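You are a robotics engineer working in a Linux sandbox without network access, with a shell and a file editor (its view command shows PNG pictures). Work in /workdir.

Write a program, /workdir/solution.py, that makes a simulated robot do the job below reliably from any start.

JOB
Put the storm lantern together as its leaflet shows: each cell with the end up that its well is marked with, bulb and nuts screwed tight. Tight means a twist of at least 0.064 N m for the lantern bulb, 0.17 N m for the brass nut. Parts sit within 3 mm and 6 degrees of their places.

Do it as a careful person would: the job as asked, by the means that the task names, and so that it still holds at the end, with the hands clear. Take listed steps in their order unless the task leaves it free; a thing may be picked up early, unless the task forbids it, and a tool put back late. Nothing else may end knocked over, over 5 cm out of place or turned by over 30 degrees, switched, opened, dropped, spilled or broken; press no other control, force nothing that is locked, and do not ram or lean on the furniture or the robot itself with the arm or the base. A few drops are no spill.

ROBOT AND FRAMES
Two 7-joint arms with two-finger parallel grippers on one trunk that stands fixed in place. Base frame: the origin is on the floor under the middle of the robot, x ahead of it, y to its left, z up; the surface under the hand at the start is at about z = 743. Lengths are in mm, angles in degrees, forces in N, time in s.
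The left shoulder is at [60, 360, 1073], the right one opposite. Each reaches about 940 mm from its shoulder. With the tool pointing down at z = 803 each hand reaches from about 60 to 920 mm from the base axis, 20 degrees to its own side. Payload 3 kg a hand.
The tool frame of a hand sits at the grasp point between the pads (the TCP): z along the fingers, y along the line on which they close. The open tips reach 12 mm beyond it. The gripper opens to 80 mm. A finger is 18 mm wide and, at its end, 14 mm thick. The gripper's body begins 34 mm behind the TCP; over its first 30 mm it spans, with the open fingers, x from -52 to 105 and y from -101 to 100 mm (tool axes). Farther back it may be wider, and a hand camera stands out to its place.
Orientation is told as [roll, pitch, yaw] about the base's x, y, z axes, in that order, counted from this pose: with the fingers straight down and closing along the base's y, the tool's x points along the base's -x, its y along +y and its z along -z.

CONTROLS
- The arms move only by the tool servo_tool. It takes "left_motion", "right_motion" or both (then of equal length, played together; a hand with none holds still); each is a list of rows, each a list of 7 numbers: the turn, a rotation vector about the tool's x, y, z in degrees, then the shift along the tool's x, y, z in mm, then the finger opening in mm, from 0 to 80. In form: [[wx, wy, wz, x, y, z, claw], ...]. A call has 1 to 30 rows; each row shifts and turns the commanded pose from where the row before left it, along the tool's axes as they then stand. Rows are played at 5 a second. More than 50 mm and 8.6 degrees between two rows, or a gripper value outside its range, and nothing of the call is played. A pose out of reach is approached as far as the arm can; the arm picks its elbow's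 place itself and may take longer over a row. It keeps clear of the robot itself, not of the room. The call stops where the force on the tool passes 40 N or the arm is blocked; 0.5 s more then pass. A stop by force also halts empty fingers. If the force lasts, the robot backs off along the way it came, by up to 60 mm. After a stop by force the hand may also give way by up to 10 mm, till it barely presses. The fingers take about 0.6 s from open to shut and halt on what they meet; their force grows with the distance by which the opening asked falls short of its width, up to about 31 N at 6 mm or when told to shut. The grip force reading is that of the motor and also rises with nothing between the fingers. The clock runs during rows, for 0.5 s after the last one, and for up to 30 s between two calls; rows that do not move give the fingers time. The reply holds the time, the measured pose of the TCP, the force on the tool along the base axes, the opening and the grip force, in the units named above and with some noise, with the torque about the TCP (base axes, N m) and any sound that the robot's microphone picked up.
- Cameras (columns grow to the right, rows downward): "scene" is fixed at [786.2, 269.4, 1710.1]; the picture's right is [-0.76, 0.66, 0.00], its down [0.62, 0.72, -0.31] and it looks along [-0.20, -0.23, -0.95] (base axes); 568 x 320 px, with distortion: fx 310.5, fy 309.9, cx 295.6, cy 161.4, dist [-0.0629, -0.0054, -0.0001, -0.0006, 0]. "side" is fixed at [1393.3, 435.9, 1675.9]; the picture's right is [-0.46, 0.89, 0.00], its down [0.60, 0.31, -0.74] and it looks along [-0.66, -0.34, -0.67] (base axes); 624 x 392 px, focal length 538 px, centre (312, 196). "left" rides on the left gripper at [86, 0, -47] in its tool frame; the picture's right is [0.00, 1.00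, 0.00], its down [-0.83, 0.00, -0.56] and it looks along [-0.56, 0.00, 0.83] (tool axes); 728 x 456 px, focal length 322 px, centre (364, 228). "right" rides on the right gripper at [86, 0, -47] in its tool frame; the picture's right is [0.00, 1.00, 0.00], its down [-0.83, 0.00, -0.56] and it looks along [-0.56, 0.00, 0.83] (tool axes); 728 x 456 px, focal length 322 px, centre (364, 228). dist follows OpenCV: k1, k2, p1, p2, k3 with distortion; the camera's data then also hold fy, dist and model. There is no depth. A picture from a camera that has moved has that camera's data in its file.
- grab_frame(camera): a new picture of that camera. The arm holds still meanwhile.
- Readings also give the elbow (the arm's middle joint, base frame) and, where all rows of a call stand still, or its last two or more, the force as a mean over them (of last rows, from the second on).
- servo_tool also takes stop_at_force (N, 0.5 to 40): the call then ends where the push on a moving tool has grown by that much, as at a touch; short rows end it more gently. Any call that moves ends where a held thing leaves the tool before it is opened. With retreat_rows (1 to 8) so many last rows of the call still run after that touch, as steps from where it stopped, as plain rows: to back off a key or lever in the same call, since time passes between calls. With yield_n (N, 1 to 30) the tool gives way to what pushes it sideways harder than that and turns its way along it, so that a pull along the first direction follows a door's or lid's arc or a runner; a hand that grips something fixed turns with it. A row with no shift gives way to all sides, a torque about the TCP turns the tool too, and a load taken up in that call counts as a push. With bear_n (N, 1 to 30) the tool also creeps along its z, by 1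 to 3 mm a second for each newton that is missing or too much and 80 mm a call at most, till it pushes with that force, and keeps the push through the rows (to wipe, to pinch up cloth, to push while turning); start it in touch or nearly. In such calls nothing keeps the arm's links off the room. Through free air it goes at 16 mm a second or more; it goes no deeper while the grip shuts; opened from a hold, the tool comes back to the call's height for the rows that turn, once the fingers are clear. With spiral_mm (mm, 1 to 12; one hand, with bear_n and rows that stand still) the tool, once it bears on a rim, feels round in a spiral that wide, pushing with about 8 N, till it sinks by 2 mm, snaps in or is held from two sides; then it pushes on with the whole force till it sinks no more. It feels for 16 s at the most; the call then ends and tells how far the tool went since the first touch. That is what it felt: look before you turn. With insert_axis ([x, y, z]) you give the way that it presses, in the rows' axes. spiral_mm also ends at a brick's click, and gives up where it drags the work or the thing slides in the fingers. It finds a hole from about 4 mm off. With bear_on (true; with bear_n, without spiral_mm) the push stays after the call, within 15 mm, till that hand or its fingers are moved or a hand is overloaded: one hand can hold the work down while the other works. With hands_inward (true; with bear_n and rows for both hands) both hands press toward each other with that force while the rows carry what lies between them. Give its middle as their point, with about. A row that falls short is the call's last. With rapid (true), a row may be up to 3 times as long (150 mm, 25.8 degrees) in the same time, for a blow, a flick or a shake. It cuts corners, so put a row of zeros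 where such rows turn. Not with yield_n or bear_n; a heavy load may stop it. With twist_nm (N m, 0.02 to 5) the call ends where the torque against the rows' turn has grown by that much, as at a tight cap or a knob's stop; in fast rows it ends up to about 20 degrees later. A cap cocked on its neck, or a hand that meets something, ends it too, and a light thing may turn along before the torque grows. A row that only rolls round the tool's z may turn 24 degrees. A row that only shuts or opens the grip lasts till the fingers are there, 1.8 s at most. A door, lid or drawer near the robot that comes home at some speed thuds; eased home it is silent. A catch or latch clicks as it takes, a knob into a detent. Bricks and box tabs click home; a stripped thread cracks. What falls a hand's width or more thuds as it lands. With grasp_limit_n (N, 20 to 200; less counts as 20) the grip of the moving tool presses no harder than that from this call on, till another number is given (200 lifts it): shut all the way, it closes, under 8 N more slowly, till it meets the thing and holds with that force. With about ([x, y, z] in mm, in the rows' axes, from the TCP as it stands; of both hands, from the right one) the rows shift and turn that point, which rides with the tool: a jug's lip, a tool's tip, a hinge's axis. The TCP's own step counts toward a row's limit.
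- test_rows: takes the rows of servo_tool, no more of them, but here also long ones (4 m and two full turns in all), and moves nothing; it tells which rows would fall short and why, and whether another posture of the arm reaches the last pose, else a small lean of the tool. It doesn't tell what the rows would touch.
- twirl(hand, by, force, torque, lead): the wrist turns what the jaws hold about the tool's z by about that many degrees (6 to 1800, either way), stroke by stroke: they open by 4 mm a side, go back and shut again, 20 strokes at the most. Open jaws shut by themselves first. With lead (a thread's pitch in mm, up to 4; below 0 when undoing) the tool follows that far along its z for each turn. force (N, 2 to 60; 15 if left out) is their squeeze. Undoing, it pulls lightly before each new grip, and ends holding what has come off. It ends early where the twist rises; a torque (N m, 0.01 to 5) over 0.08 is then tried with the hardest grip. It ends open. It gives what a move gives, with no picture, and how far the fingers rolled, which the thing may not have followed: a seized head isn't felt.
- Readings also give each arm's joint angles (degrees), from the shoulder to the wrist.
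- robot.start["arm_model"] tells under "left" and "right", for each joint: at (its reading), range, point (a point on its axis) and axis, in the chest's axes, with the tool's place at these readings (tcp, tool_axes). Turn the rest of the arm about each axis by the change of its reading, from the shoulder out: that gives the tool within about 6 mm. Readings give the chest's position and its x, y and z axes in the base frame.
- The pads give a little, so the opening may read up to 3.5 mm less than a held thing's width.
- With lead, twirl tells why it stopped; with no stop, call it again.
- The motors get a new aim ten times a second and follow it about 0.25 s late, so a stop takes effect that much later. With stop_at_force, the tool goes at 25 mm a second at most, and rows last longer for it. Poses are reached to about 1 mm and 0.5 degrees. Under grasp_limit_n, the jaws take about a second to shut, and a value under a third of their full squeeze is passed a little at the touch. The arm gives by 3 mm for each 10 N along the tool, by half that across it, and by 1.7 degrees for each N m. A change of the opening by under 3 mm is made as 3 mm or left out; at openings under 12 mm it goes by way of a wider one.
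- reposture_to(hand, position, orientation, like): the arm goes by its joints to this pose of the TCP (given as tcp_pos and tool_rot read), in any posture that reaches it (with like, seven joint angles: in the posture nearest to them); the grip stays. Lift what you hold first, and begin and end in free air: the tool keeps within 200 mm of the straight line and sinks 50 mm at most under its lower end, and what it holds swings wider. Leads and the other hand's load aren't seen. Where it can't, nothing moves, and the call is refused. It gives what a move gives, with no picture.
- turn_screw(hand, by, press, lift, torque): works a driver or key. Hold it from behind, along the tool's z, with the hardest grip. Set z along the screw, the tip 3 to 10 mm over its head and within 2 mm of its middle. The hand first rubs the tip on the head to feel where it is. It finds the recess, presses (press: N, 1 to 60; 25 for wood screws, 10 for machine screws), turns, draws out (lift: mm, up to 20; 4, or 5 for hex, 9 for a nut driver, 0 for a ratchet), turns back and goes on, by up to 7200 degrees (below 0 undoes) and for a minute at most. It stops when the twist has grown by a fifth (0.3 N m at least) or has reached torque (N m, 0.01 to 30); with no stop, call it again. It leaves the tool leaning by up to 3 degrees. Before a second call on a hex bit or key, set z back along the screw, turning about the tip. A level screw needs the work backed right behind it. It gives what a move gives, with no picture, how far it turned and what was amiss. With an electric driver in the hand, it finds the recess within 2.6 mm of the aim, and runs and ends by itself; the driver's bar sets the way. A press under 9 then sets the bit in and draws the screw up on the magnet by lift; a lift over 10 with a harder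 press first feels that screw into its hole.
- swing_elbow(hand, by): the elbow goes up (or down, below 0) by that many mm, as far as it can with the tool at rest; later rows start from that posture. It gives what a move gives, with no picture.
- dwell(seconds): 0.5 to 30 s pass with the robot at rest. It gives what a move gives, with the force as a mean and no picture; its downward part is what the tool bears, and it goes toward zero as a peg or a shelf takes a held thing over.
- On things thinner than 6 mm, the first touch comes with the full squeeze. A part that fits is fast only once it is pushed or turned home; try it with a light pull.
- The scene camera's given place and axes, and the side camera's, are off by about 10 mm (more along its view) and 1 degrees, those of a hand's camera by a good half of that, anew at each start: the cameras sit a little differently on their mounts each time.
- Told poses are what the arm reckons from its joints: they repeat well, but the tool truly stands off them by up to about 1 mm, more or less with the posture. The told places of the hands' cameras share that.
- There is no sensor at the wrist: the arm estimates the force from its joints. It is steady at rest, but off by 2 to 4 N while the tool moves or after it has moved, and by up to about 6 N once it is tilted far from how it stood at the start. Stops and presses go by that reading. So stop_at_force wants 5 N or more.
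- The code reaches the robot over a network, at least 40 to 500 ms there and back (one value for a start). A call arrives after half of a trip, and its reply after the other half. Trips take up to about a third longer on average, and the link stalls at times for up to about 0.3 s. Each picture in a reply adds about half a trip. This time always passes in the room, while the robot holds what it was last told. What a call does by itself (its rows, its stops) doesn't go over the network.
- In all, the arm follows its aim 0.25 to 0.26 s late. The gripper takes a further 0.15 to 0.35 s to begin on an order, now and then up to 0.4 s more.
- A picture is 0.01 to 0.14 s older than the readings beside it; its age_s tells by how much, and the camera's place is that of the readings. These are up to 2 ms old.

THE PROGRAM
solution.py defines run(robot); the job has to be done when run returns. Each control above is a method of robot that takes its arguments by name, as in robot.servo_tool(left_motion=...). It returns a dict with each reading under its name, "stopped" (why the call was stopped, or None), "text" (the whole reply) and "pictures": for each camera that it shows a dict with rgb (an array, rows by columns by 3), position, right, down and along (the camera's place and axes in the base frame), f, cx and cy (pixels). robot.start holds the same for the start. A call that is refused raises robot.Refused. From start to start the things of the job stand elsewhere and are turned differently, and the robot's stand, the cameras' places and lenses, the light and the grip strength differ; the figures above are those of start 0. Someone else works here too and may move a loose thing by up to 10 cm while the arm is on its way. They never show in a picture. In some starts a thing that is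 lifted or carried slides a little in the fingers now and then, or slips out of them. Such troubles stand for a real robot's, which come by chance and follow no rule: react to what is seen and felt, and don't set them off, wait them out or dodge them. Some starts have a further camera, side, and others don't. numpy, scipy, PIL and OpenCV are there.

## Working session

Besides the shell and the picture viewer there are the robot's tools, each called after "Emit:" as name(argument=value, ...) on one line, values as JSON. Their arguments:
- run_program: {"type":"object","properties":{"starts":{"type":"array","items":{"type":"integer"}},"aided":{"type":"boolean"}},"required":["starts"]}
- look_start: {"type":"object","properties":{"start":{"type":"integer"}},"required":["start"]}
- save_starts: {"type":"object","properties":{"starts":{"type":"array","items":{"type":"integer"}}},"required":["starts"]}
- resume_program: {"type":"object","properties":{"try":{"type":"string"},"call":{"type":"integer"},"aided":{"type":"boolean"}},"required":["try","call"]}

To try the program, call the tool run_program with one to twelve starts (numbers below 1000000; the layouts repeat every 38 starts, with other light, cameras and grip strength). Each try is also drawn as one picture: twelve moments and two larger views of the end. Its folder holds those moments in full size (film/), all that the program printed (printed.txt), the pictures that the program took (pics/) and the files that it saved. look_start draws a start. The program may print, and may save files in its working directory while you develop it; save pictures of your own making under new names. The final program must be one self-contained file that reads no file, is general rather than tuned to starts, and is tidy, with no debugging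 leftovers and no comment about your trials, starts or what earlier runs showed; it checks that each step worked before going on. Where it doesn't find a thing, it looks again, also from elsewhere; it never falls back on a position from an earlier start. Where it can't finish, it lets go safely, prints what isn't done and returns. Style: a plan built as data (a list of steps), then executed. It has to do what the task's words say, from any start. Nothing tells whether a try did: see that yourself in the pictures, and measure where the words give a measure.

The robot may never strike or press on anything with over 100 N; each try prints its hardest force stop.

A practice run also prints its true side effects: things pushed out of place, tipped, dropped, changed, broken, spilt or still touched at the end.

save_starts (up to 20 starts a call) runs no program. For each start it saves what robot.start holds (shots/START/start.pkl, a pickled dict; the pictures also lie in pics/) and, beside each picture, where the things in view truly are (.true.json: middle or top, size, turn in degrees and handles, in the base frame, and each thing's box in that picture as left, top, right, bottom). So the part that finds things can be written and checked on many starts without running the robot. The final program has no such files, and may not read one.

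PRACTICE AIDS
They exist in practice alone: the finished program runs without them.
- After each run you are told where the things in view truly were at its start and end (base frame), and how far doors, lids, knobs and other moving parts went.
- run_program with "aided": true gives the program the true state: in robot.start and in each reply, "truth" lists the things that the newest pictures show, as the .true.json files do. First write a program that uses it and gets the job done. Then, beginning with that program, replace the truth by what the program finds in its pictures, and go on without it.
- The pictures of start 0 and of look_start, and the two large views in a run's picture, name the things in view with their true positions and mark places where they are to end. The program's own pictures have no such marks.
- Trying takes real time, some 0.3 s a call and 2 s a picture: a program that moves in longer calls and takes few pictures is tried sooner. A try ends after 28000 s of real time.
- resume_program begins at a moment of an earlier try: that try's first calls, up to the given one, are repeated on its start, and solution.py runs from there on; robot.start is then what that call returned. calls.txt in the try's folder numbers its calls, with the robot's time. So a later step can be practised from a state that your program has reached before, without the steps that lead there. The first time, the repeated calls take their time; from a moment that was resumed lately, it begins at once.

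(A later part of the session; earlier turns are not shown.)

```bash
cd /workdir/dev; cat p5_plan.py p6_hands.py
```

```text
# ---------------------------------------------------------------- choosing grips

@dataclass
class Grasp:
    arm: Arm
    hold: np.ndarray            # the part's pose in the tool frame
    width: float
    opening: float
    cost: float


@dataclass
class Route:
    """How a part gets into the hand that puts it in: straight, or by way of the other hand or the table."""
    part: Part
    grasp: Grasp
    cost: float
    take: np.ndarray = None     # the other hand's hold
    lay: np.ndarray = None      # where the part is put down to be taken anew


def levelled(pose):
    """The pose of a round part, spun so that its y axis is level."""
    return pose @ turn(bearing(-pose[2, :2] if np.hypot(*pose[2, :2]) > 0.03 else pose[0, :2]) * Z)


def strain(arm, tool, joints):
    """Cost of a posture near the end of the arm's reach or of a joint's range."""
    stretch = np.linalg.norm(tool[:3, 3] - 207 * tool[:3, 2] - arm.shoulder)
    return 0.004 * stretch + 0.12 * max(0, stretch - 755) + 0.25 * max(0, 30 - arm.joint_room(joints))


class Planner:
    """Chooses grips and tool poses that keep the hands clear of everything else."""

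    def __init__(self, bench):
        self.bench = bench

    def grasps(self, arm, part, options):
        """Which of the (hold, width) options the arm can take the part with where it lies, the best first."""
        points, own = self.bench.obstacles(part), part.cloud
        close = points[np.linalg.norm(points - part.middle, axis=1) < 260]
        pose = levelled(part.pose) if part.kind.round else part.pose
        found = [self.rate_grasp(arm, part, pose @ inverse(hold), width, points, close, own) for hold, width in options]
        return sorted(filter(None, found), key=lambda grasp: grasp.cost)

    def rate_grasp(self, arm, part, tool, width, points, close, own):
        lean = angle_between(tool[:3, 2], -Z)
        if lean > 57 or abs(tool[2, 1]) > 0.3:
            return None
        opening = min(OPEN, width + 16)
        sink = max(0, TABLE + 1.5 - hand_corners(tool, finger_boxes(opening))[:, 2].min())
        tool = tool @ shift(0, 0, sink / tool[2, 2])
        joints = arm.posture(tool) if sink < 6 else None
        if joints is None or hand_gap(tool, finger_boxes(opening), own) < 0.8:
            return None
        way = [tool, tool @ shift(0, 0, -30), tool @ shift(0, 0, -65), tool @ shift(0, 0, -LOOKOUT),
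               moved(tool, 50 * Z), moved(tool @ shift(0, 0, -LOOKOUT), 60 * Z)]
        gap = min(hand_gap(pose, finger_boxes(opening), close) for pose in way)
        if gap < 6:
            opening -= 8
            gap = min(hand_gap(pose, finger_boxes(opening), close) for pose in way) - 1
        if gap < 1.5 or arm.link_gap(joints, points) < 10 or arm.posture(at_height(tool, TABLE + 240)) is None:
            return None
        sight = segment_gap(apply(way[1], CAMERA), part.middle, close) if len(close) else 40
        cost = (0.15 * lean + max(0, 14 - gap) + 0.4 * max(0, 20 - sight) + strain(arm, tool, joints)
                + 0.2 * self.bench.overhang(hand_corners(tool, finger_boxes(opening))))
        return Grasp(arm, inverse(tool) @ part.pose, width, opening, cost)

    def seating(self, arm, hold, width, step):
        """(cost, spin about the seat's axis, height above the seat to let go at), or None."""
        base, kind, points = self.bench.base.pose, step.kind, self.bench.obstacles()
        seat, drops = base @ step.seat, step.drops
        points = points[(np.linalg.norm(points[:, :2] - seat[:2, 3], axis=1) < 170) & (points[:, 2] > TABLE + DECK - 4)]
        local = apply(inverse(base), points)
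        rods = (local[:, 2] > DECK + 10) & (np.hypot(np.abs(local[:, 0]) - ROD_X, local[:, 1]) < 4)
        rods &= np.linalg.norm(points[:, :2] - seat[:2, 3], axis=1) > 5
        boxes, best = finger_boxes(width + 7), None
        over = max(40, HIGH + 3 - apply(seat, kind.shape.cloud)[:, 2].min())
        spins = range(0, 360, 5 if kind.round else 180)
        if step.thread:
            spins = step.thread.stroke / 2 - bearing(inverse(hold)[:3, 0]) + np.array([0, 180])
        for spin in spins:
            tool = seat @ turn(spin * Z) @ inverse(hold)
            joints = arm.posture(tool)
            if joints is None or arm.posture(moved(tool, over * Z)) is None:
                continue
            cost = strain(arm, tool, joints)
            if step.thread:
                cost += 0.2 * max(0, step.thread.stroke + 60 - arm.roll_room(joints))
            room = min(hand_gap(moved(tool, rise * Z), boxes, points[rods]) for rise in range(drops[-1], 130, 25))
            for drop in drops[::-1]:
                pose = moved(tool, drop * Z)
                room = min(room, hand_gap(pose, boxes, points[rods]))
                if room < 3.5 or hand_gap(pose, boxes, points[~rods & (local[:, 2] < 150 if step.thread else True)]) < 1.3:
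                    break
                option = cost + 0.3 * drop + max(0, 11 - room), spin, drop
                best = min(option, best or option)
        return best

    def meeting(self, giver, give, take, width):
        """Tool poses (giver's, taker's) for passing a part from one hold to the other, or None."""
        taker, best = self.bench.other(giver), None
        hand, boxes = hand_shape(width + 16).cloud, finger_boxes(width + 16)
        middle = (giver.shoulder + taker.shoulder) / 2 + (440, 0, 70)
        for spin in range(0, 360, 90):
            between = spun_like(take, np.eye(4)) @ turn(spin * Z) @ inverse(spun_like(give, np.eye(4)))
            room = min(hand_gap(pose, boxes, hand) for pose in (between, inverse(between)))
            if room < 1.0:
                continue
            for swing in (90, 65):
                for roll in range(0, 360, 30):
                    pose = shift(middle) @ turn(-np.sign(taker.shoulder[1]) * swing * Z) @ turn(90 * Y) @ turn(roll * Z)
                    pair = (giver, pose @ between), (taker, pose)
                    postures = [arm.posture(tool) for arm, tool in pair]
                    if any(joints is None for joints in postures):
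                        continue
                    cost = sum(strain(arm, tool, joints) + 0.02 * abs(joints[6] - arm.limits[6].mean())
                               + 3 * max(0, tool[2, 2]) for (arm, tool), joints in zip(pair, postures))
                    cost += 0.5 * max(0, 8 - room) + 4 * abs(between[1, 1])
                    if best is None or cost < best[0]:
                        best = cost, pose @ between, pose
        return best and best[1:]

    def route(self, part, step):
        """The cheapest way to get the part into a hand that can seat it, without putting it down, or None."""
        kind, routes = part.kind, []
        straight = [(hold, width) for hold, width in kind.holds if hold[2, 2] * step.seat[2, 2] < -0.99]
        final, width = straight[0]
        for arm in self.bench.arms:
            if not kind.round:
                for grasp in self.grasps(arm, part, straight):
                    seating = self.seating(arm, grasp.hold, width, step)
                    routes += [Route(part, grasp, grasp.cost + seating[0])] if seating else []
                continue
            seating = self.seating(arm, final, width, step)
            if not seating:
                continue
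            routes += [Route(part, grasp, grasp.cost + seating[0]) for grasp in self.grasps(arm, part, straight)[:1]]
            if part.pose[2, 2] * step.seat[2, 2] < 0.5:
                giver, tried = self.bench.other(arm), []
                for grasp in self.grasps(giver, part, [option for option in kind.holds if option[1] == width]):
                    sort = np.round(inverse(grasp.hold)[2, [0, 2, 3]] * (5, 5, 0.2)).tolist()
                    if sort not in tried:
                        tried.append(sort)
                        if self.meeting(giver, grasp.hold, final, width):
                            routes.append(Route(part, grasp, grasp.cost + seating[0] + 15, take=final))
                            break
        return min(routes, key=lambda route: route.cost, default=None)

    def spots(self, part):
        """Free places on the table for a part, the handiest first."""
        bench, radius = self.bench, np.hypot(*(part.cloud - part.middle)[:, :2].T).max()
        points = bench.obstacles(part)[:-1, :2]
        grid = np.mgrid[200:950:20, -450:350:20].reshape(2, -1).T
        inside = -(grid @ bench.border[:, :2].T + bench.border[:, 2]).max(axis=1) - radius
        room = cKDTree(points).query(grid)[0] - radius
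        reach = np.sort([np.linalg.norm(grid - arm.shoulder[:2], axis=1) for arm in bench.arms], axis=0)
        cost = (0.5 * np.maximum(0, 50 - room) + 0.3 * np.maximum(0, 25 - inside) + 0.2 * np.maximum(0, reach[0] - 730)
                + 0.1 * np.maximum(0, reach[1] - 740) + 0.01 * np.linalg.norm(grid - part.middle[:2], axis=1))
        order = [k for k in np.argsort(cost) if room[k] > 12 and inside[k] > max(-30, 15 - radius)]
        chosen = []
        for spot in grid[order]:
            if all(np.linalg.norm(spot - other) > 45 for other in chosen):
                chosen.append(spot)
        return chosen[:8]

    def lay_down(self, arm, part, hold, width, wanted):
        """A pose on the table for the part, held like this, at which `wanted()` comes true; or None."""
        was, points = part.pose, self.bench.obstacles(part)
        try:
            for spot in self.spots(part):
                options = []
                for tilt in part.kind.tilts:
                    for yaw in range(0, 360, 30):
                        part.pose = shift(spot, TABLE) @ turn(yaw * Z) @ part.kind.resting(tilt)
                        if tilt % 180:
                            part.pose = part.pose @ turn(-bearing(hold[2, :2]) * Z)
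                        grasp = self.rate_grasp(arm, part, part.pose @ inverse(hold), width, points, points, part.cloud)
                        options += [(grasp.cost, part.pose)] if grasp else []
                    if options:
                        break
                for _, part.pose in sorted(options, key=lambda option: option[0])[:4]:
                    if wanted():
                        return part.pose
        finally:
            part.pose = was
        return None

    def shifting(self, part, wanted):
        """A route that lays the part elsewhere on the table, so that `wanted()` comes true; or None."""
        grasps = [grasp for arm in self.bench.arms for grasp in self.grasps(arm, part, part.kind.holds)[:2]]
        for grasp in sorted(grasps, key=lambda grasp: grasp.cost):
            lay = self.lay_down(grasp.arm, part, grasp.hold, grasp.width, wanted)
            if lay is not None:
                return Route(part, grasp, grasp.cost, lay=lay)
        return None

    def next_route(self, parts, step):
        """How to go on with getting one of the parts to the seat: straight, by the table, or by making room."""
        routes = list(filter(None, (self.route(part, step) for part in parts)))
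        routes = routes or list(filter(None, (self.shifting(part, lambda: self.route(part, step)) for part in parts)))
        if routes:
            return min(routes, key=lambda route: route.cost)

        def within_grasp(part):
            return any(self.grasps(arm, part, part.kind.holds) for arm in self.bench.arms)
        pairs = [(np.linalg.norm(part.middle - other.middle), part, other)
                 for part in parts if not within_grasp(part) for other in self.bench.standing(*parts) if not other.placed]
        for _, part, other in sorted(pairs, key=lambda pair: pair[0])[:3]:
            route = self.shifting(other, lambda: within_grasp(part))
            if route:
                return route
        return None

    def nearer_base(self):
        """A pose for the base that brings both rods within an arm's easy reach, or None if they are."""
        base = self.bench.base

        def stretch(pose):
            rods = apply(pose, [(ROD_X, 0, 0), (-ROD_X, 0, 0), (0, 35, 0), (0, -35, 0)])[:, :2]
            return min(np.linalg.norm(rods - arm.shoulder[:2], axis=1).max() for arm in self.bench.arms)
        if stretch(base.pose) < 790:
            return None
        others = cKDTree(self.bench.obstacles(base)[:, :2])
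        options = [moved(base.pose, far * heading(way)) @ turn(yaw * Z)
                   for far in (25, 35, 44) for way in range(0, 360, 10) for yaw in (-24, -12, 0, 12, 24)]
        outline = base.kind.shape.cloud[::7]
        return min(options, key=lambda pose: max(stretch(pose), 770)
                   + 3 * max(0, 12 - others.query(apply(pose, outline)[:, :2])[0].min()))


# ---------------------------------------------------------------- handling parts

def raised(arm, tool):
    """The pose, lifted so that the hand and its load are above the rods."""
    return moved(tool, max(0, HIGH - hand_corners(tool, arm.boxes())[:, 2].min()) * Z)


class Hands:
    """Takes parts up, passes them from hand to hand and puts them down."""

    def __init__(self, bench):
        self.bench, self.planner = bench, Planner(bench)

    def close_on(self, arm, part, width):
        arm.grip(0)
        DEBUG('closed', part.kind.name, arm.width, arm.reply[arm.side + '_finger_force'], arm.force)
        if not -5 < arm.width - width < 3:
            arm.grip(width + 16)
            raise Trouble(f'the fingers shut to {arm.width:.0f} mm on the {part.kind.name}')
        arm.held, arm.hold, arm.held_width = part, inverse(arm.tool) @ part.pose, arm.width

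    def let_go(self, arm, room=8.0):
        arm.held = None
        arm.grip(arm.width + room)

    def withdraw(self, arm, back=30.0):
        out = arm.aim @ shift(0, 0, -back)
        arm.move(out, raised(arm, out))

    def pick(self, part, grasp):
        """Take a part from the table; returns False where it turns out to lie elsewhere."""
        bench, arm, planned, views = self.bench, grasp.arm, part.pose, []

        def tool(back):
            return part.pose @ inverse(grasp.hold) @ shift(0, 0, -back)
        arm.opening = grasp.opening
        bench.go(arm, raised(arm, tool(LOOKOUT)))
        for way in ((), (LOOKOUT, 40)):
            if way:
                arm.move(*map(tool, way))
            views.append(arm.look())
            there = bench.confirm(part, views)
            DEBUG('pick look', part.kind.name, P(part.pose), part.score)
            if not there or distance(planned, part.pose) > 4:
                self.withdraw(arm, 0)
                if not there:
                    bench.seek(part)
                return False
        arm.move(tool(22))
        if arm.follow([tool(0)], step=5, stop_at_force=8):
            raise Trouble(f'the fingers met something on their way to the {part.kind.name}')
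        self.close_on(arm, part, grasp.width)
        arm.move(moved(arm.aim, 45 * Z), step=15)
        self.regard(arm, arm.look())
        arm.move(raised(arm, arm.aim))
        return True

    def regard(self, arm, view):
        """Measure in a picture how the part sits in the fingers."""
        part = arm.held
        for reach, slack in ((6, 1), (24, 3)):
            spread = slack * np.array([1.0, 3.0, 1.5, 2.0, 0.4, 1.0])
            motion, score = fit([(part.kind.shape, view.tool @ arm.hold)], [view], view.tool, spread, reach=reach)
            change = inverse(view.tool) @ motion @ view.tool
            DEBUG('regard', part.kind.name, change[:3, 3], turn_between(np.eye(4), change), score)
            if score > part.kind.least_score:
                arm.hold = spun_like(change @ arm.hold, arm.hold) if part.kind.round else change @ arm.hold
                part.pose = arm.tool @ arm.hold
                return
        raise Trouble(f'it does not show how the {part.kind.name} sits in the fingers')

    def pass_on(self, giver, take):
        """Pass the held part to the other hand; returns that arm."""
        bench, part, taker = self.bench, giver.held, self.bench.other(giver)
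        poses = self.planner.meeting(giver, giver.hold, take, giver.width)
        if not poses:
            raise Trouble(f'the {part.kind.name} cannot be passed on as it is held')
        bench.go(giver, poses[0])
        self.regard(giver, giver.look())
        hold = spun_like(take, inverse(poses[1]) @ part.pose)
        taker.opening, seen, views = giver.width + 16, part.pose, []
        bench.travel(taker, seen @ inverse(hold) @ shift(0, 0, -170))
        for back in (75, 30):
            taker.move(seen @ inverse(hold) @ shift(0, 0, -back))
            views.append(taker.look())
            motion, score = fit([(part.kind.shape, seen)], views, taker.tool, (1, 1, 0, 2, 2, 2),
                                [(hand_shape(giver.width), giver.tool)], reach=8)
            DEBUG('pass', (inverse(taker.tool) @ motion @ taker.tool)[:3, :3] @ Z, (motion @ seen - seen)[:3, 3], score)
            seen = spun_like(motion @ seen, seen)
        if score < part.kind.least_score or taker.follow([seen @ inverse(hold)], step=5, stop_at_force=8):
            taker.move(taker.aim @ shift(0, 0, -120))
            raise Trouble(f'the {taker.side} hand cannot get at the {part.kind.name}')
        part.pose = seen
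        self.close_on(taker, part, giver.width)
        self.let_go(giver, 16)
        giver.move(giver.aim @ shift(0, 0, -130))
        self.regard(taker, taker.look())
        return taker

    def put_down(self, arm, pose):
        """Set the held part on the table."""
        part = arm.held

        def tool(rise):
            return moved(pose, rise * Z) @ inverse(arm.hold)
        self.bench.go(arm, raised(arm, tool(30)))
        arm.move(tool(30))
        self.regard(arm, arm.look())
        arm.move(tool(8))
        arm.follow([tool(-2)], step=1.5, stop_at_force=6)
        self.let_go(arm, 12)
        part.pose = pose
        self.withdraw(arm)

    def fetch(self, step):
        """Get a part of the kind into a hand that can seat it; returns that arm."""
        for _ in range(7):
            loose = [part for part in self.bench.parts if part.kind is step.kind and not part.placed]
            route = self.planner.next_route(loose, step)
            if not route:
                break
            arm = route.grasp.arm
            DEBUG('route', route.part.kind.name, arm.side, P(route.part.pose), route.cost, route.grasp.width, route.take is not None, route.lay is not None)
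            if self.pick(route.part, route.grasp):
                if route.lay is None:
                    return arm if route.take is None else self.pass_on(arm, route.take)
                self.put_down(arm, route.lay)
        raise Trouble(f'no hand can bring the {step.kind.name} to its place')

    def recover(self):
        """Get the hands clear and empty, and find again whatever has left them."""
        bench, lost = self.bench, []
        for arm in bench.arms:
            if arm.held and arm.width < arm.held_width - 4:
                lost.append(arm.held)
                arm.held = None
        for arm in sorted(bench.arms, key=lambda arm: bool(arm.held)):
            arm.aim = arm.tool
            self.withdraw(arm, 0 if arm.held else 30)
        for arm in bench.arms:
            if arm.held:
                pose = self.planner.lay_down(arm, arm.held, arm.hold, arm.width, lambda: True)
                if pose is None:
                    raise Trouble(f'there is no room to put the {arm.held.kind.name} down')
                self.put_down(arm, pose)
        for part in lost:
            bench.seek(part)
```

```bash
cd /workdir/dev; cat p7_job.py; echo -------; cat dbg.py; echo ------; cat t1.py; echo -----; cat t3.py; echo ----; cat t4.py; echo ----; cat L.py; echo ----; cat mock.py; echo ---; cat /tmp/t8.py
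```

```text
# ---------------------------------------------------------------- the job

@dataclass
class Thread:
    pitch: float
    length: float       # from where it catches down to the seat
    torque: float       # asked of the wrist: about twice what counts as tight
    stroke: float       # how far the hand can roll among the other parts


@dataclass
class Step:
    """A part to put in, with its seat in the frame of the base."""
    title: str
    kind: Kind
    seat: np.ndarray
    entry: float                            # height above the seat at which it meets its guide
    drops: tuple = (0,)                     # heights above the seat at which it may be let go
    looks: tuple = ((0, 45), (0, 8))        # where to aim from: aside along the tool's y, and above the entry
    thread: Thread = None
    done: bool = False


def build_plan(marks):
    """The leaflet's steps, with each cell turned as its well is marked."""
    ends = {1: ('plus', shift(0, 0, 7.2)), -1: ('minus', shift(0, 0, 68) @ turn(180 * X))}
    cells = [Step(f'a cell with its {ends[mark][0]} end up', KINDS['cell'],
                  shift(np.multiply(corner, WELL_XY), 0) @ ends[mark][1], 41, (2, 4, 6, 9, 12, 15, 18, 21, 24))
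             for mark, corner in sorted(zip(marks, CORNERS), reverse=True)]
    past_it = ((120, 40), (-120, 40), (0, 10))
    nuts = [Step(f'the {which} nut', KINDS['brass nut'], shift(x, 0, 154), 18, (14,), thread=Thread(1.5, 14, 0.32, 104))
            for which, x in (('first', ROD_X), ('second', -ROD_X))]
    return cells + [
        Step('the battery lid', KINDS['battery lid'], shift(0, 0, DECK), ROD_TOP - DECK, looks=past_it),
        Step('the reflector cone', KINDS['reflector cone'], shift(0, 0, 73.8), 18, (0, 2, 4, 6)),
        Step('the bulb', KINDS['bulb'], shift(0, 0, 79.7), 12.3, thread=Thread(2.8, 8.6, 0.13, 104)),
        Step('the globe', KINDS['globe'], shift(0, 0, 73.4), 17, looks=((0, 70), (0, 8))),
        Step('the hood', KINDS['hood'], shift(0, 0, 143.4), 22, looks=past_it)] + nuts


class Job:
    """Carries out the steps of the plan."""

    def __init__(self, bench):
        self.bench, self.hands = bench, Hands(bench)

    def sight_lantern(self, views, load=None):
        """Refit the lantern, as far as it is built, to pictures in which the hand may hold a load."""
        bench = self.bench
        firm = [part for part in bench.lantern() if not part.kind.round]
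        for view in views:
            view.blockers = [(load.kind.shape, view.tool @ view.arm.hold)] if load else []
        motion, score = fit([part.thing for part in firm], views, bench.base.pose, (0.15, 0.15, 2, 3, 3, 1),
                            bench.near(bench.base.middle, *firm), reach=8)
        for view in views:
            view.blockers = []
        change = inverse(bench.base.pose) @ motion @ bench.base.pose
        DEBUG('lantern', change[:3, 3], turn_between(np.eye(4), change), score)
        if score < 0.4:
            raise Trouble('the lantern does not show where it stood')
        bench.move_base(motion)

    def line_up(self, arm, step):
        """Bring the held part just over its guide; returns the height above the seat to let go at."""
        bench, hands, views = self.bench, self.hands, []
        seating = hands.planner.seating(arm, arm.hold, arm.width, step)
        if not seating:
            raise Trouble(f'the {step.kind.name} cannot be put in as it is held')
        _, spin, drop = seating

        def tool(rise):
            return moved(bench.base.pose @ step.seat @ turn(spin * Z), (step.entry + rise) * Z) @ inverse(arm.hold)
        for aside, rise in step.looks:
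            pose = tool(rise) @ shift(0, aside, 0)
            if not views:
                bench.go(arm, raised(arm, pose))
            arm.move(pose)
            views.append(arm.look())
            hands.regard(arm, views[-1])
            self.sight_lantern(views, arm.held)
        arm.move(tool(3))
        return drop

    def lower(self, arm, step, drop):
        """Feel the held part into its guide and take it down."""
        def height():
            return arm.held.pose[2, 3] - (self.bench.base.pose @ step.seat)[2, 3]

        def down_to(rise, speed, force):
            stopped = arm.follow([moved(arm.aim, (rise - height()) * Z)], step=speed, stop_at_force=force)
            if arm.width < arm.held_width - 4:
                raise Trouble(f'the {step.kind.name} has left the fingers')
            DEBUG('down', rise, bool(stopped), height(), arm.force)
            return stopped
        if down_to(step.entry - 7, 1.2, 6) and height() > step.entry - 1.7:
            arm.play([[0.0] * 6 + [arm.opening]] * 3, bear_n=8, spiral_mm=3)
            DEBUG('spiral', arm.reply['text'][-300:], height(), (arm.tool - arm.aim)[:3, 3])
            arm.aim = arm.tool
            if height() > step.entry - 1.7:
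                raise Trouble(f'the {step.kind.name} does not go in')
        if step.thread:
            return
        if height() > drop + 6:
            down_to(drop + 4, 4, 12)
        down_to(drop or -6, 1.2, 26 if height() > drop + 6 else 12)
        if height() > drop + 3:
            raise Trouble(f'the {step.kind.name} sticks {height():.0f} mm above its seat')

    def screw(self, arm, step):
        """Screw the part down, stroke by stroke, until the twist has twice risen to the torque."""
        thread, seat = step.thread, self.bench.base.pose @ step.seat
        turned, stops, by = 0.0, 0, 40.0
        start = seat @ downward(180 + thread.stroke / 2)
        start = start if start[:3, 0] @ arm.tool[:3, 0] > 0 else start @ turn(180 * Z)
        while turned < 360 * (thread.length / thread.pitch + 2):
            rolled, tight = arm.twirl(by=by, lead=thread.pitch, torque=thread.torque)
            turned, stops = turned + rolled, stops + 1 if tight and (rolled < 15 or not stops) else int(tight)
            DEBUG('twirl', by, rolled, tight, (inverse(seat) @ arm.tool)[:3, 3], arm.force, arm.joints[6])
            if stops == 2:
                return
            arm.move(at_height(start, arm.tool[2, 3]))
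            by = min(thread.stroke - angle_between(start[:3, 0], arm.tool[:3, 0]), arm.roll_room(arm.joints) - 25)
        raise Trouble(f'the {step.kind.name} does not come tight')

    def press(self, arm, step):
        """Push a cell home with the shut fingers; returns how far it stays above its seat."""
        top = apply(self.bench.base.pose @ step.seat, step.kind.shape.cloud)[:, 2].max() + FINGER_REACH
        arm.move(at_height(arm.aim, top + 30))
        arm.grip(0)
        arm.follow([at_height(arm.aim, top + 3)], step=4, stop_at_force=8)
        arm.follow([at_height(arm.aim, top - 8)], step=1.5, stop_at_force=22)
        DEBUG('press', arm.tool[2, 3] - top, arm.force)
        return arm.tool[2, 3] - top

    def inspect(self, arm, step):
        """How far a picture shows the part above its seat; None if it does not show it there."""
        bench, view = self.bench, arm.look()
        self.sight_lantern([view])
        seat, others, fits = bench.base.pose @ step.seat, [part.thing for part in bench.lantern()], []
        for rise in (0, 4, 8):
            pose = moved(seat, rise * Z)
            motion, score = fit([(step.kind.shape, pose)], [view], shift(pose[:3, 3]), (1, 1, 0.5, 0.3, 0.3, 3), others, 8)
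            fits.append((score, (motion @ pose - seat)[2, 3]))
        score, rise = max(fits)
        DEBUG('inspect', step.kind.name, score, rise)
        return rise if score > step.kind.least_score else None

    def carry_out(self, step):
        bench, hands = self.bench, self.hands
        arm = hands.fetch(step)
        part = arm.held
        self.lower(arm, step, self.line_up(arm, step))
        if step.thread:
            self.screw(arm, step)
        else:
            hands.let_go(arm, 7)
        part.pose = bench.base.pose @ step.seat
        if step.kind is KINDS['cell']:
            self.press(arm, step)
        hands.withdraw(arm)
        self.inspect(arm, step)
        part.pose, part.placed, step.done = bench.base.pose @ step.seat, True, True
-------


import pickle as _pk, time as _tm, os as _os, traceback as _tb
_VIEWS=[]
def DEBUG(*a):
    print('%.0f'%max(x.reply['t'] for x in _B[0].arms), '#%d'%len(_VIEWS), *[np.round(x,2) if isinstance(x,(float,np.ndarray,np.floating)) else x for x in a])
def look(self):
    r=self.robot.grab_frame(camera=self.side); pic=r['pictures'][self.side]
    v=View(self,pic)
    _VIEWS.append(dict(side=self.side,tool=self.tool.copy(),width=self.width,pic={k:pic[k] for k in pic if k!='rgb'},t=self.reply['t'],mount=self.mount_error.copy(),
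        jpg=cv2.imencode('.png',np.asarray(pic['rgb']))[1],truth=r.get('truth'),
        held=self.held and (self.held.kind.name,self.hold.copy()),tag=TAG[0],parts=_B and [(p.kind.name,p.pose.copy(),p.placed) for p in _B[0].standing()]))
    v.n=len(_VIEWS)-1
    return v
Arm.look=look
TAG=['']; _B=[]
def SAVE():
    _pk.dump(_VIEWS,open('views.pkl','wb'))
def STATE(b,name):
    _pk.dump(dict(t=max(a.reply['t'] for a in b.arms),base=b.base.pose,parts=[(p.kind.name,p.pose,p.placed) for p in b.parts],border=b.border,marks=b.marks,mount=[a.mount_error for a in b.arms],
      arms=[(a.opening,a.held and b.parts.index(a.held),a.hold,a.aim) for a in b.arms]),open(name+'.pkl','wb'))
    DEBUG('STATE',name)
def RESTORE(b,f):
    d=_pk.load(open(f,'rb')); b.base=Part(KINDS['base'],d['base'],True); b.parts=[Part(KINDS[n],p,pl) for n,p,pl in d['parts']]; b.border=d['border']; b.marks=d['marks']
    for a,m,(o,h,hold,aim) in zip(b.arms,d['mount'],d['arms']): a.mount_error=m; a.opening=o; a.held=None if h is None else b.parts[h]; a.hold=hold
def P(p): return '[%.1f %.1f %.1f|t%.1f y%.1f]'%(*p[:3,3],angle_between(p[:3,2],Z),bearing(p[:3,0]))
------
def run(robot):
    b=Bench(robot); _B.append(b)
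    try:
        b.survey(); job=Job(b)
        for k,step in enumerate(build_plan(b.marks)[:6]):
            b.arms[0].take(robot.dwell(seconds=0.5)); STATE(b,'s%d'%k); TAG[0]=step.title
            job.carry_out(step)
        b.arms[0].take(robot.dwell(seconds=0.5)); STATE(b,'s%d'%(k+1))
    except Exception: print(_tb.format_exc()[-700:])
    finally: SAVE()
-----
def run(robot):
    b=Bench(robot); _B.append(b)
    try:
        RESTORE(b,'/workdir/runs/018_start0/n0.pkl'); job=Job(b); h=job.hands
        a=b.arms[1]; a.aim=a.tool; p=a.held; p.pose=a.tool@a.hold; a.held_width=a.width
        B=b.base.pose
        def tr(s):
            a.look(); print(s,P(inverse(B)@a.tool),a.joints[6],a.force,a.width,[(t['yaw'],t['centre'][2],t['tilt']) for t in _VIEWS[-1]['truth'] or [] if t['name'] in('lantern base','brass nut','lantern hood') and t['centre'][2]>800])
        tr('start'); z=a.tool
        a.play([[0,0,10.,0,0,0,0]]*9+[[0.]*7]*2,bear_n=4); a.aim=a.tool; tr('turned')
        z=a.tool
        s=a.follow([moved(z,4*Z)],step=0.8,stop_at_force=5); print(s); tr('pull')
        a.follow([z],step=1); tr('back')
        for by in (60,360,360,360,360):
            t=a.reply['t']; r=a.twirl(by=by,lead=1.5,torque=0.3); print(r,a.reply['strokes'],'%.0f'%(a.reply['t']-t)); tr('tw')
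    except Exception: print(_tb.format_exc()[-700:])
    finally: SAVE()
----
def run(robot):
    b=Bench(robot); _B.append(b)
    try:
        RESTORE(b,'/workdir/runs/010_start0/s6.pkl'); job=Job(b); h=job.hands
        b.parts.append(Part(KINDS['bulb stand'],shift(365,105,743)))
        plan=build_plan(b.marks)
        for k in (6,7,8):
            job.carry_out(plan[k]); b.arms[0].take(robot.dwell(seconds=0.5)); STATE(b,'s%d'%(k+1))
        step=plan[9]; a=h.fetch(step); job.lower(a,step,job.line_up(a,step)); a.take(robot.dwell(seconds=0.5)); STATE(b,'n0')
    except Exception: print(_tb.format_exc()[-700:])
    finally: SAVE()
----
import sys,pickle,time; sys.path.insert(0,'/workdir'); sys.path.insert(0,'/workdir/dev')
from ds import *
from mont import mont
for _f in ('p0_head','p1_geom','p2_shapes','p2_parts','p2_view','p2_find','p3_arm'):
    exec(compile(open(f'/workdir/dev/{_f}.py').read(),_f,'exec'),globals())
np.set_printoptions(precision=2,suppress=True,linewidth=170)
class FA:
    def __init__(s,side): s.side=side; s.mount_error=np.zeros(6)
def loadviews(f):
    arms={s:FA(s) for s in ('left','right')}; out=[]
    for d in pickle.load(open(f,'rb')):
        a=arms[d['side']]; a.tool=d['tool']; a.width=d['width']
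        v=View(a,d['pic']); v.tag=d.get('tag'); v.raw=d['pic']['rgb']; v.joints=d.get('joints'); v.d=d; out.append(v)
    return arms,out
def sno(f): return int(f.split('start')[1].split('/')[0])
def tpose(t):
    return shift(t['centre'][:2],t['foot_top_z'][0])@turn(t['yaw']*Z)
def draw(v,items,centre=None,half=100,scale=3,gamma=.7,others=()):
    if centre is None: centre=apply(items[0][1],[0,0,min(items[0][0].height/2,40)])
    u=v.project(np.array([centre]))[0].round().astype(int)
    M=np.array([[scale,0,-(u[0]-half)*scale],[0,scale,-(u[1]-half)*scale]],float)
    im=cv2.warpAffine((255*(v.raw[...,::-1]/255.)**gamma).astype(np.uint8),M,(int(2*half*scale),)*2,flags=cv2.INTER_CUBIC)
    for sh,po in items:
        p,_=sh.edges(apply(inverse(po),v.camera[:3,3])); P=apply(po,p); P=P[v.shows(P,others)]
        for q in v.project(P)@M[:,:2].T+M[:,2]: cv2.circle(im,tuple((q*16).round().astype(int)),14,(0,0,255),-1,cv2.LINE_AA,4)
    return im
def calviews(f):
    arms,V=loadviews(f); C=pickle.load(open('/workdir/dev/cal.pkl','rb'))
    for s,a in arms.items(): a.mount_error,a.base=C[sno(f),s]
    for v in V: v.mask_fingers()
    return arms,V
def runviews(r):
    arms={s:FA(s) for s in ('left','right')}; out=[]
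    for d in pickle.load(open(f'/workdir/runs/{r}/views.pkl','rb')):
        a=FA(d['side']); a.mount_error=d['mount']; a.tool=d['tool']; a.width=d['width']; a.hold=d['held'] and d['held'][1]
        d['pic']['rgb']=cv2.imdecode(d['jpg'],1)
        v=View(a,d['pic']); v.tag=d.get('tag'); v.raw=d['pic']['rgb']; v.d=d; v.n=len(out); out.append(v)
    return out
def P(p): return '[%.1f %.1f %.1f|t%.1f y%.1f]'%(*p[:3,3],angle_between(p[:3,2],Z),bearing(p[:3,0]))
----
exec(open('/workdir/dev/L.py').read())
def DEBUG(*a): pass
for _f in ('p4_bench','p5_plan'): exec(compile(open(f'/workdir/dev/{_f}.py').read(),_f,'exec'),globals())
class Rob: pass
def bench(s):
    r=Rob(); r.start=pickle.load(open(f'/workdir/shots/{s}/start.pkl','rb')); b=Bench(r)
    for t in truth(s):
        n=[k for k in KINDS if t['name'] in (k,'lantern '+k)]
        if not n: continue
        k=KINDS[n[0]]
        if n[0]=='base': b.base=Part(k,tpose(t),True)
        elif n[0]=='bulb': b.parts.append(Part(k,shift(t['centre'][:2],743)@turn(t['yaw']*Z)@k.resting(90)))
        else: b.parts.append(Part(k,shift(t['centre'][:2],743)@turn(t['yaw']*Z)))
    b.border=ConvexHull(b.obstacles()[:-1,:2]).equations
    return b
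---
exec(open('/workdir/dev/mock.py').read())
for _f in ('p6_hands','p7_job'): exec(compile(open(f'/workdir/dev/{_f}.py').read(),_f,'exec'),globals())
for s in map(int,sys.argv[1:]):
    b=bench(s); pl=Planner(b); t=time.time(); o=[]
    nb=pl.nearer_base()
    if nb is not None:
        g=[g.cost for a in b.arms for g in pl.grasps(a,b.base,b.base.kind.holds)]; o.append('base %s %s'%((nb-b.base.pose)[:2,3],np.round(g))); b.base.pose=nb
    for st in build_plan([1,-1,1,-1]):
        seat=b.base.pose@st.seat; n=st.kind.name; ps=[p for p in b.parts if p.kind.name==n and not p.placed]
        for k in range(4):
            r=pl.next_route(ps,seat)
            if not r or r.lay is None: break
            o.append('via %s %s w%.0f c%.0f'%(r.part.kind.name,r.grasp.arm.side[0],r.grasp.width,r.cost)); r.part.pose=r.lay
        if r and r.lay is None:
            p=r.part
            if r.cost>(36 if r.take is not None else 21): o.append('%s %s c%.0f'%(n.split()[-1],r.grasp.arm.side[0],r.cost))
        else: p=ps[0]; o.append(n.split()[-1]+' NONE')
        p.pose=seat; p.placed=True
    print(s,'%.0fs'%(time.time()-t),' | '.join(o),flush=True)
```

```bash
cd /workdir; cat runs/019_start0/printed.txt | cut -c1-260; echo; tail -50 runs/018_start0/printed.txt | cut -c1-200; ls runs; ls shots | wc -l; cat shots/0/pics/*left.true.json | head -c 3000
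```

```text
start [62.2 0.1 188.6|t178.8 y-128.2] -94.6 [-1.3  1.2  2.8] 23.8 [(-73.0, 829.0, 0), (107.0, 914.0, 0), (20.0, 922.0, 1)]
turned [62.4 0.2 183.4|t179.1 y141.7] -12.8 [-2.6  3.5  2. ] 23.8 [(-73.0, 829.0, 0), (107.0, 914.0, 0), (-70.0, 917.0, 1)]
None
pull [62.4 -0.0 186.2|t179.2 y141.9] -13.3 [-0.9  2.5 -0.2] 23.8 [(-73.0, 829.0, 0), (107.0, 914.0, 0), (-69.0, 920.0, 1)]
back [62.6 -0.3 184.0|t179.2 y142.0] -13.2 [0.8 0.4 1.3] 23.8 [(-73.0, 829.0, 0), (107.0, 914.0, 0), (-69.0, 918.0, 1)]
(60.0, False) 1 6
tw [62.3 -0.3 183.9|t178.7 y81.8] 40.5 [-0.2  1.2  0.6] 37.8 [(-73.0, 829.0, 0), (107.0, 914.0, 0), (-130.0, 912.0, 0)]
(360.0, False) 3 29
tw [62.5 1.8 182.3|t178.9 y81.9] 37.7 [-0.7 -0.2  1.3] 37.5 [(-73.0, 829.0, 0), (107.0, 914.0, 0), (-127.0, 911.0, 0)]
(360.0, False) 3 29
tw [62.6 2.0 181.8|t178.6 y81.8] 36.7 [-0.1  0.7  1.7] 37.5 [(-73.0, 829.0, 0), (107.0, 914.0, 0), (-126.0, 910.0, 0)]
(360.0, False) 3 29
tw [62.6 1.0 180.1|t178.5 y81.7] 36.0 [-0.9 -0.2 -0.3] 37.5 [(-73.0, 829.0, 0), (107.0, 914.0, 0), (-126.0, 909.0, 0)]
(360.0, False) 3 29
tw [62.7 1.9 178.9|t178.3 y81.6] 36.0 [ 0.2  0.3 -0.7] 37.5 [(-73.0, 829.0, 0), (107.0, 914.0, 0), (-126.0, 908.0, 0)]

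583 #9 twirl 103.68 104.0 False [ 4.000e-02 -1.500e-01  5.152e+01] [-1.   0.7  1.4] -16.3
595 #9 twirl 103.88 104.0 False [-0.69 -0.14 51.32] [ 0.2 -0.3  0.4] -16.7
614 #9 twirl 103.85 64.0 True [-0.67  0.27 50.92] [-0.2  0.5  1.3] -15.0
630 #9 twirl 103.92 2.0 True [-2.000e-02 -3.400e-01  5.172e+01] [0.2 1.  1.4] -104.9
632 #10 lantern [ 0.32  0.02 -0.23] [ 0.   -0.11  0.31] 0.6
632 #10 inspect bulb 0.93 2.12
633 #10 STATE s7
633 #10 route globe right [339.2 144.6 743.0|t0.1 y-4.4] 4.73 58.5 False False
639 #11 pick look globe [339.3 144.4 743.1|t0.1 y-4.4] 0.49
642 #12 pick look globe [339.2 144.2 743.1|t0.1 y-4.4] 0.45
647 #12 closed globe 58.3 30.7 [-0.6 -0.8  2.3]
651 #13 regard globe [0.28 0.03 0.07] [ 0.01 -0.16  0.01] 0.53
661 #14 regard globe [0.03 0.04 0.09] [-0.02  0.08  0.01] 0.49
661 #14 lantern [-0.06 -0.45  0.09] [ 0.04 -0.03 -0.15] 0.64
662 #15 regard globe [ 0.25  0.13 -0.12] [-0.1   0.05  0.03] 0.59
662 #15 lantern [-0.12  0.21 -0.1 ] [ 0.02  0.08 -0.04] 0.62
667 #15 down 10 False 9.58 [-0.1 -0.7  1.7]
668 #15 down 4 False 4.48 [0.1 0.2 0.7]
670 #15 down -6 True 1.07 [-0.1 -0.5  1.2]
674 #16 lantern [ 0.09 -0.11  0.03] [-0.07  0.03  0.05] 0.59
674 #16 inspect globe 0.55 -1.27
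676 #16 STATE s8
676 #16 route hood left [355.3 -87.2 742.4|t0.1 y62.7] 4.75 8 False False
688 #17 pick look hood [355.4 -87.1 743.0|t0.1 y62.8] 0.85
690 #18 pick look hood [355.3 -87.0 742.8|t0.1 y62.8] 0.83
694 #18 closed hood 8.6 30.2 [ 1.2 -0.1  2.7]
696 #19 regard hood [-0.07 -0.4  -0.13] [-0.03  0.01  0.01] 0.77
703 #20 regard hood [ 0.05  0.08 -0.1 ] [-0.02 -0.1  -0.05] 0.77
703 #20 lantern [-0.19  0.19 -0.11] [ 0.05 -0.02  0.22] 0.63
706 #21 regard hood [-0.02 -0.09  0.05] [-0.03  0.01  0.06] 0.76
706 #21 lantern [-0.08  0.02  0.05] [-0.    0.02 -0.05] 0.58
708 #22 regard hood [-0.07 -0.06  0.  ] [0.06 0.1  0.12] 0.79
708 #22 lantern [0.01 0.07 0.  ] [ 0.04  0.   -0.03] 0.51
712 #22 down 15 False 15.21 [0.9 0.7 0.3]
714 #22 down 4 False 3.61 [ 3.3 -0.1  1.4]
716 #22 down -6 True 1.21 [ 0.4 -0.9  1.6]
719 #23 lantern [-0.15  0.41  0.45] [ 0.11  0.07 -0.1 ] 0.48
719 #23 inspect hood 0.85 0.51
721 #23 STATE s9
721 #23 route brass nut right [352.4 65.3 742.7|t0.6 y0.0] 8.89 24.2 False False
731 #24 pick look brass nut [352.4 65.2 742.9|t1.4 y0.0] 0.82
734 #25 pick look brass nut [352.3 64.9 743.0|t1.1 y0.0] 0.8
739 #25 closed brass nut 23.8 31.0 [-0.3  0.3  1.5]
740 #26 regard brass nut [-0.32 -0.33 -0.04] [ 0.63 -1.15 -0.04] 0.58
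749 #27 regard brass nut [-0.57 -0.13  0.4 ] [ 0.32  0.35 -0.  ] 0.75
749 #27 lantern [0.13 0.06 0.41] [ 0.24 -0.03 -0.44] 0.55
750 #28 regard brass nut [-0.09 -0.    0.25] [0.13 0.04 0.  ] 0.74
750 #28 lantern [ 0.06  0.19 -0.04] [ 0.06 -0.1   0.12] 0.47
754 #28 down 11 True 15.95 [0.3 0.  1.5]
755 #28 STATE n0
003_start0
004_start0
005_start0
006_start0
007_start0
007_start34
008_start1
008_start12
008_start16
008_start2
008_start23
008_start25
008_start27
008_start31
008_start4
008_start5
008_start7
008_start9
009_start0
009_start34
010_start0
011_start0
012_start0
013_start0
014_start0
015_start0
016_start0
017_start0
018_start0
019_start0
38
{"time_s": 0.0, "things": [{"name": "lantern base", "centre": [562.0, -34.0, 829.0], "size": [142.0, 100.0, 172.0], "yaw": -73.0, "tilt": 0, "foot_top_z": [743.0, 915.0], "box": [0, 139, 172, 276]}, {"name": "lantern cell", "centre": [792.0, 155.0, 774.0], "size": [33.0, 33.0, 61.0], "yaw": 101.0, "tilt": 0, "foot_top_z": [743.0, 804.0], "box": [279, 311, 308, 356]}, {"name": "lantern cell", "centre": [731.0, 157.0, 774.0], "size": [33.0, 33.0, 61.0], "yaw": 51.0, "tilt": 0, "foot_top_z": [743.0, 804.0], "box": [274, 281, 306, 329]}, {"name": "lantern cell", "centre": [765.0, 93.0, 774.0], "size": [33.0, 33.0, 61.0], "yaw": -156.0, "tilt": 0, "foot_top_z": [743.0, 804.0], "box": [231, 297, 266, 344]}, {"name": "lantern cell", "centre": [745.0, -35.0, 774.0], "size": [33.0, 33.0, 61.0], "yaw": 150.0, "tilt": 0, "foot_top_z": [743.0, 804.0], "box": [133, 288, 180, 335]}, {"name": "battery lid", "centre": [733.0, -149.0, 765.0], "size": [142.0, 100.0, 44.0], "yaw": -17.0, "tilt": 0, "foot_top_z": [743.0, 787.0], "box": [31, 253, 127, 328]}, {"name": "reflector cone", "centre": [631.0, 104.0, 751.0], "size": [44.0, 44.0, 17.0], "yaw":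 -74.0, "tilt": 0, "foot_top_z": [743.0, 760.0], "box": [224, 220, 261, 252]}, {"name": "lantern globe", "centre": [339.0, 145.0, 781.0], "size": [59.0, 59.0, 76.0], "yaw": 129.0, "tilt": 0, "foot_top_z": [743.0, 819.0]}, {"name": "lantern hood", "centre": [355.0, -87.0, 770.0], "size": [142.0, 100.0, 54.0], "yaw": 63.0, "tilt": 0, "foot_top_z": [743.0, 797.0], "box": [0, 0, 36, 23]}, {"name": "lantern bulb", "centre": [442.0, 67.0, 758.0], "size": [30.0, 30.0, 58.0], "yaw": 10.0, "tilt": 90, "foot_top_z": [743.0, 773.0], "box": [133, 42, 183, 112]}, {"name": "brass nut", "centre": [423.0, 129.0, 751.0], "size": [25.0, 25.0, 16.0], "yaw": 75.0, "tilt": 0, "foot_top_z": [743.0, 759.0], "box": [204, 38, 235, 70]}, {"name": "brass nut", "centre": [352.0, 65.0, 751.0], "size": [25.0, 25.0, 16.0], "yaw": -94.0, "tilt": 0, "foot_top_z": [743.0, 759.0]}, {"name": "storm lantern leaflet", "centre": [525.0, -369.0, 873.0], "size": [420.0, 193.0, 265.0], "yaw": 170.0, "tilt": 0, "foot_top_z": [740.0, 1005.0]}, {"name": "spinner crank", "centre": [700.0, -564.0, 1028.0], "handles": [[700.0, -556.0, 1035.0]], "moves": "turns", "axis": [0.0, 1.0, 0.0], "pivot": [700.0, -596.0, 985.0], "now": 0.0, "shut_open": [0.0, 360.0]}]}
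```

View /workdir/start0/pics/000_scene.png

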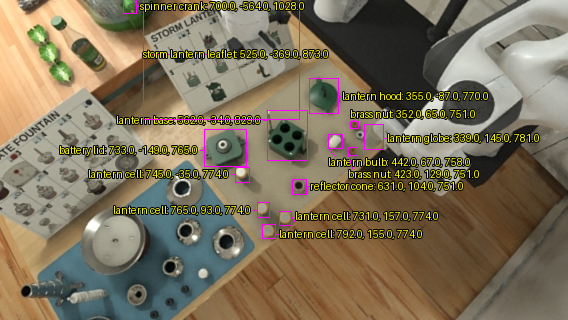

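```bash
cd /workdir; ls -t pics | head -40; ls /tmp/*.png | head -60; ls runs/018_start0; head -5 runs/018_start0/calls.txt | cut -c1-200
```

```text
m.png
m_4.png
m_5.png
m2.png
/tmp/a.png
/tmp/b.png
calls.txt
film
film.png
n0.pkl
pics
printed.txt
s7.pkl
s8.pkl
s9.pkl
solution.py
views.pkl
1 2.6 s servo_tool
2 4.9 s servo_tool
3 5.0 s grab_frame
4 9.2 s servo_tool
5 9.4 s grab_frame
```

```bash
cd /workdir; cat dev/e1.py | head -40; ls runs/003_start0/pics runs/004_start0/pics runs/005_start0/pics | head -80
```

```text
def run(robot):
    b=Bot(robot)
    print(robot.start.get('truth'))
    c=np.array([525,-369,873.]); a=np.radians(170-90)
    n=np.array([np.cos(a)*.85,np.sin(a)*.85,.53]); u=np.array([np.sin(a),-np.cos(a),0])
    up=np.cross(u,n); up*=np.sign(up[2])
    h='right'
    for off,dv,d in [(0,0,270),(110,50,190),(-110,50,190),(-110,-50,190),(110,-50,190)]:
        t=c+u*off+up*dv
        nn=n*.9+np.array([0,0,.4]); nn/=np.linalg.norm(nn)
        p,R=b.cam_at(h,t+nn*d,t,[0,0,1])
        print('want',p)
        r=b.go(h,p,R)
        if off==0: print(r['text'])
        r=b.look(h)
        if off==0: print(r['text'])
runs/003_start0/pics:
000_left.json
000_left.png
000_right.json
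000_right.png
000_scene.json
000_scene.png
000_side.json
000_side.png
002_right.json
002_right.png
004_right.json
004_right.png
007_right.json
007_right.png
009_right.json
009_right.png
012_right.json
012_right.png

runs/004_start0/pics:
000_left.json
000_left.png
000_right.json
000_right.png
000_scene.json
000_scene.png
000_side.json
000_side.png
003_right.json
003_right.png
007_right.json
007_right.png
011_right.json
011_right.png
014_right.json
014_right.png
018_right.json
018_right.png
022_right.json
022_right.png
026_right.json
026_right.png
029_right.json
029_right.png
033_right.json
033_right.png
038_left.json
038_left.png
042_left.json
042_left.png
045_left.json
045_left.png
050_left.json
050_left.png
054_left.json
054_left.png
058_left.json
058_left.png
062_left.json
062_left.png
066_left.json
066_left.png
070_left.json
070_left.png
073_left.json
073_left.png
077_left.json
077_left.png
080_left.json
080_left.png

runs/005_start0/pics:
000_left.json
000_left.png
000_right.json
000_right.png
000_scene.json
000_scene.png
000_side.json
```

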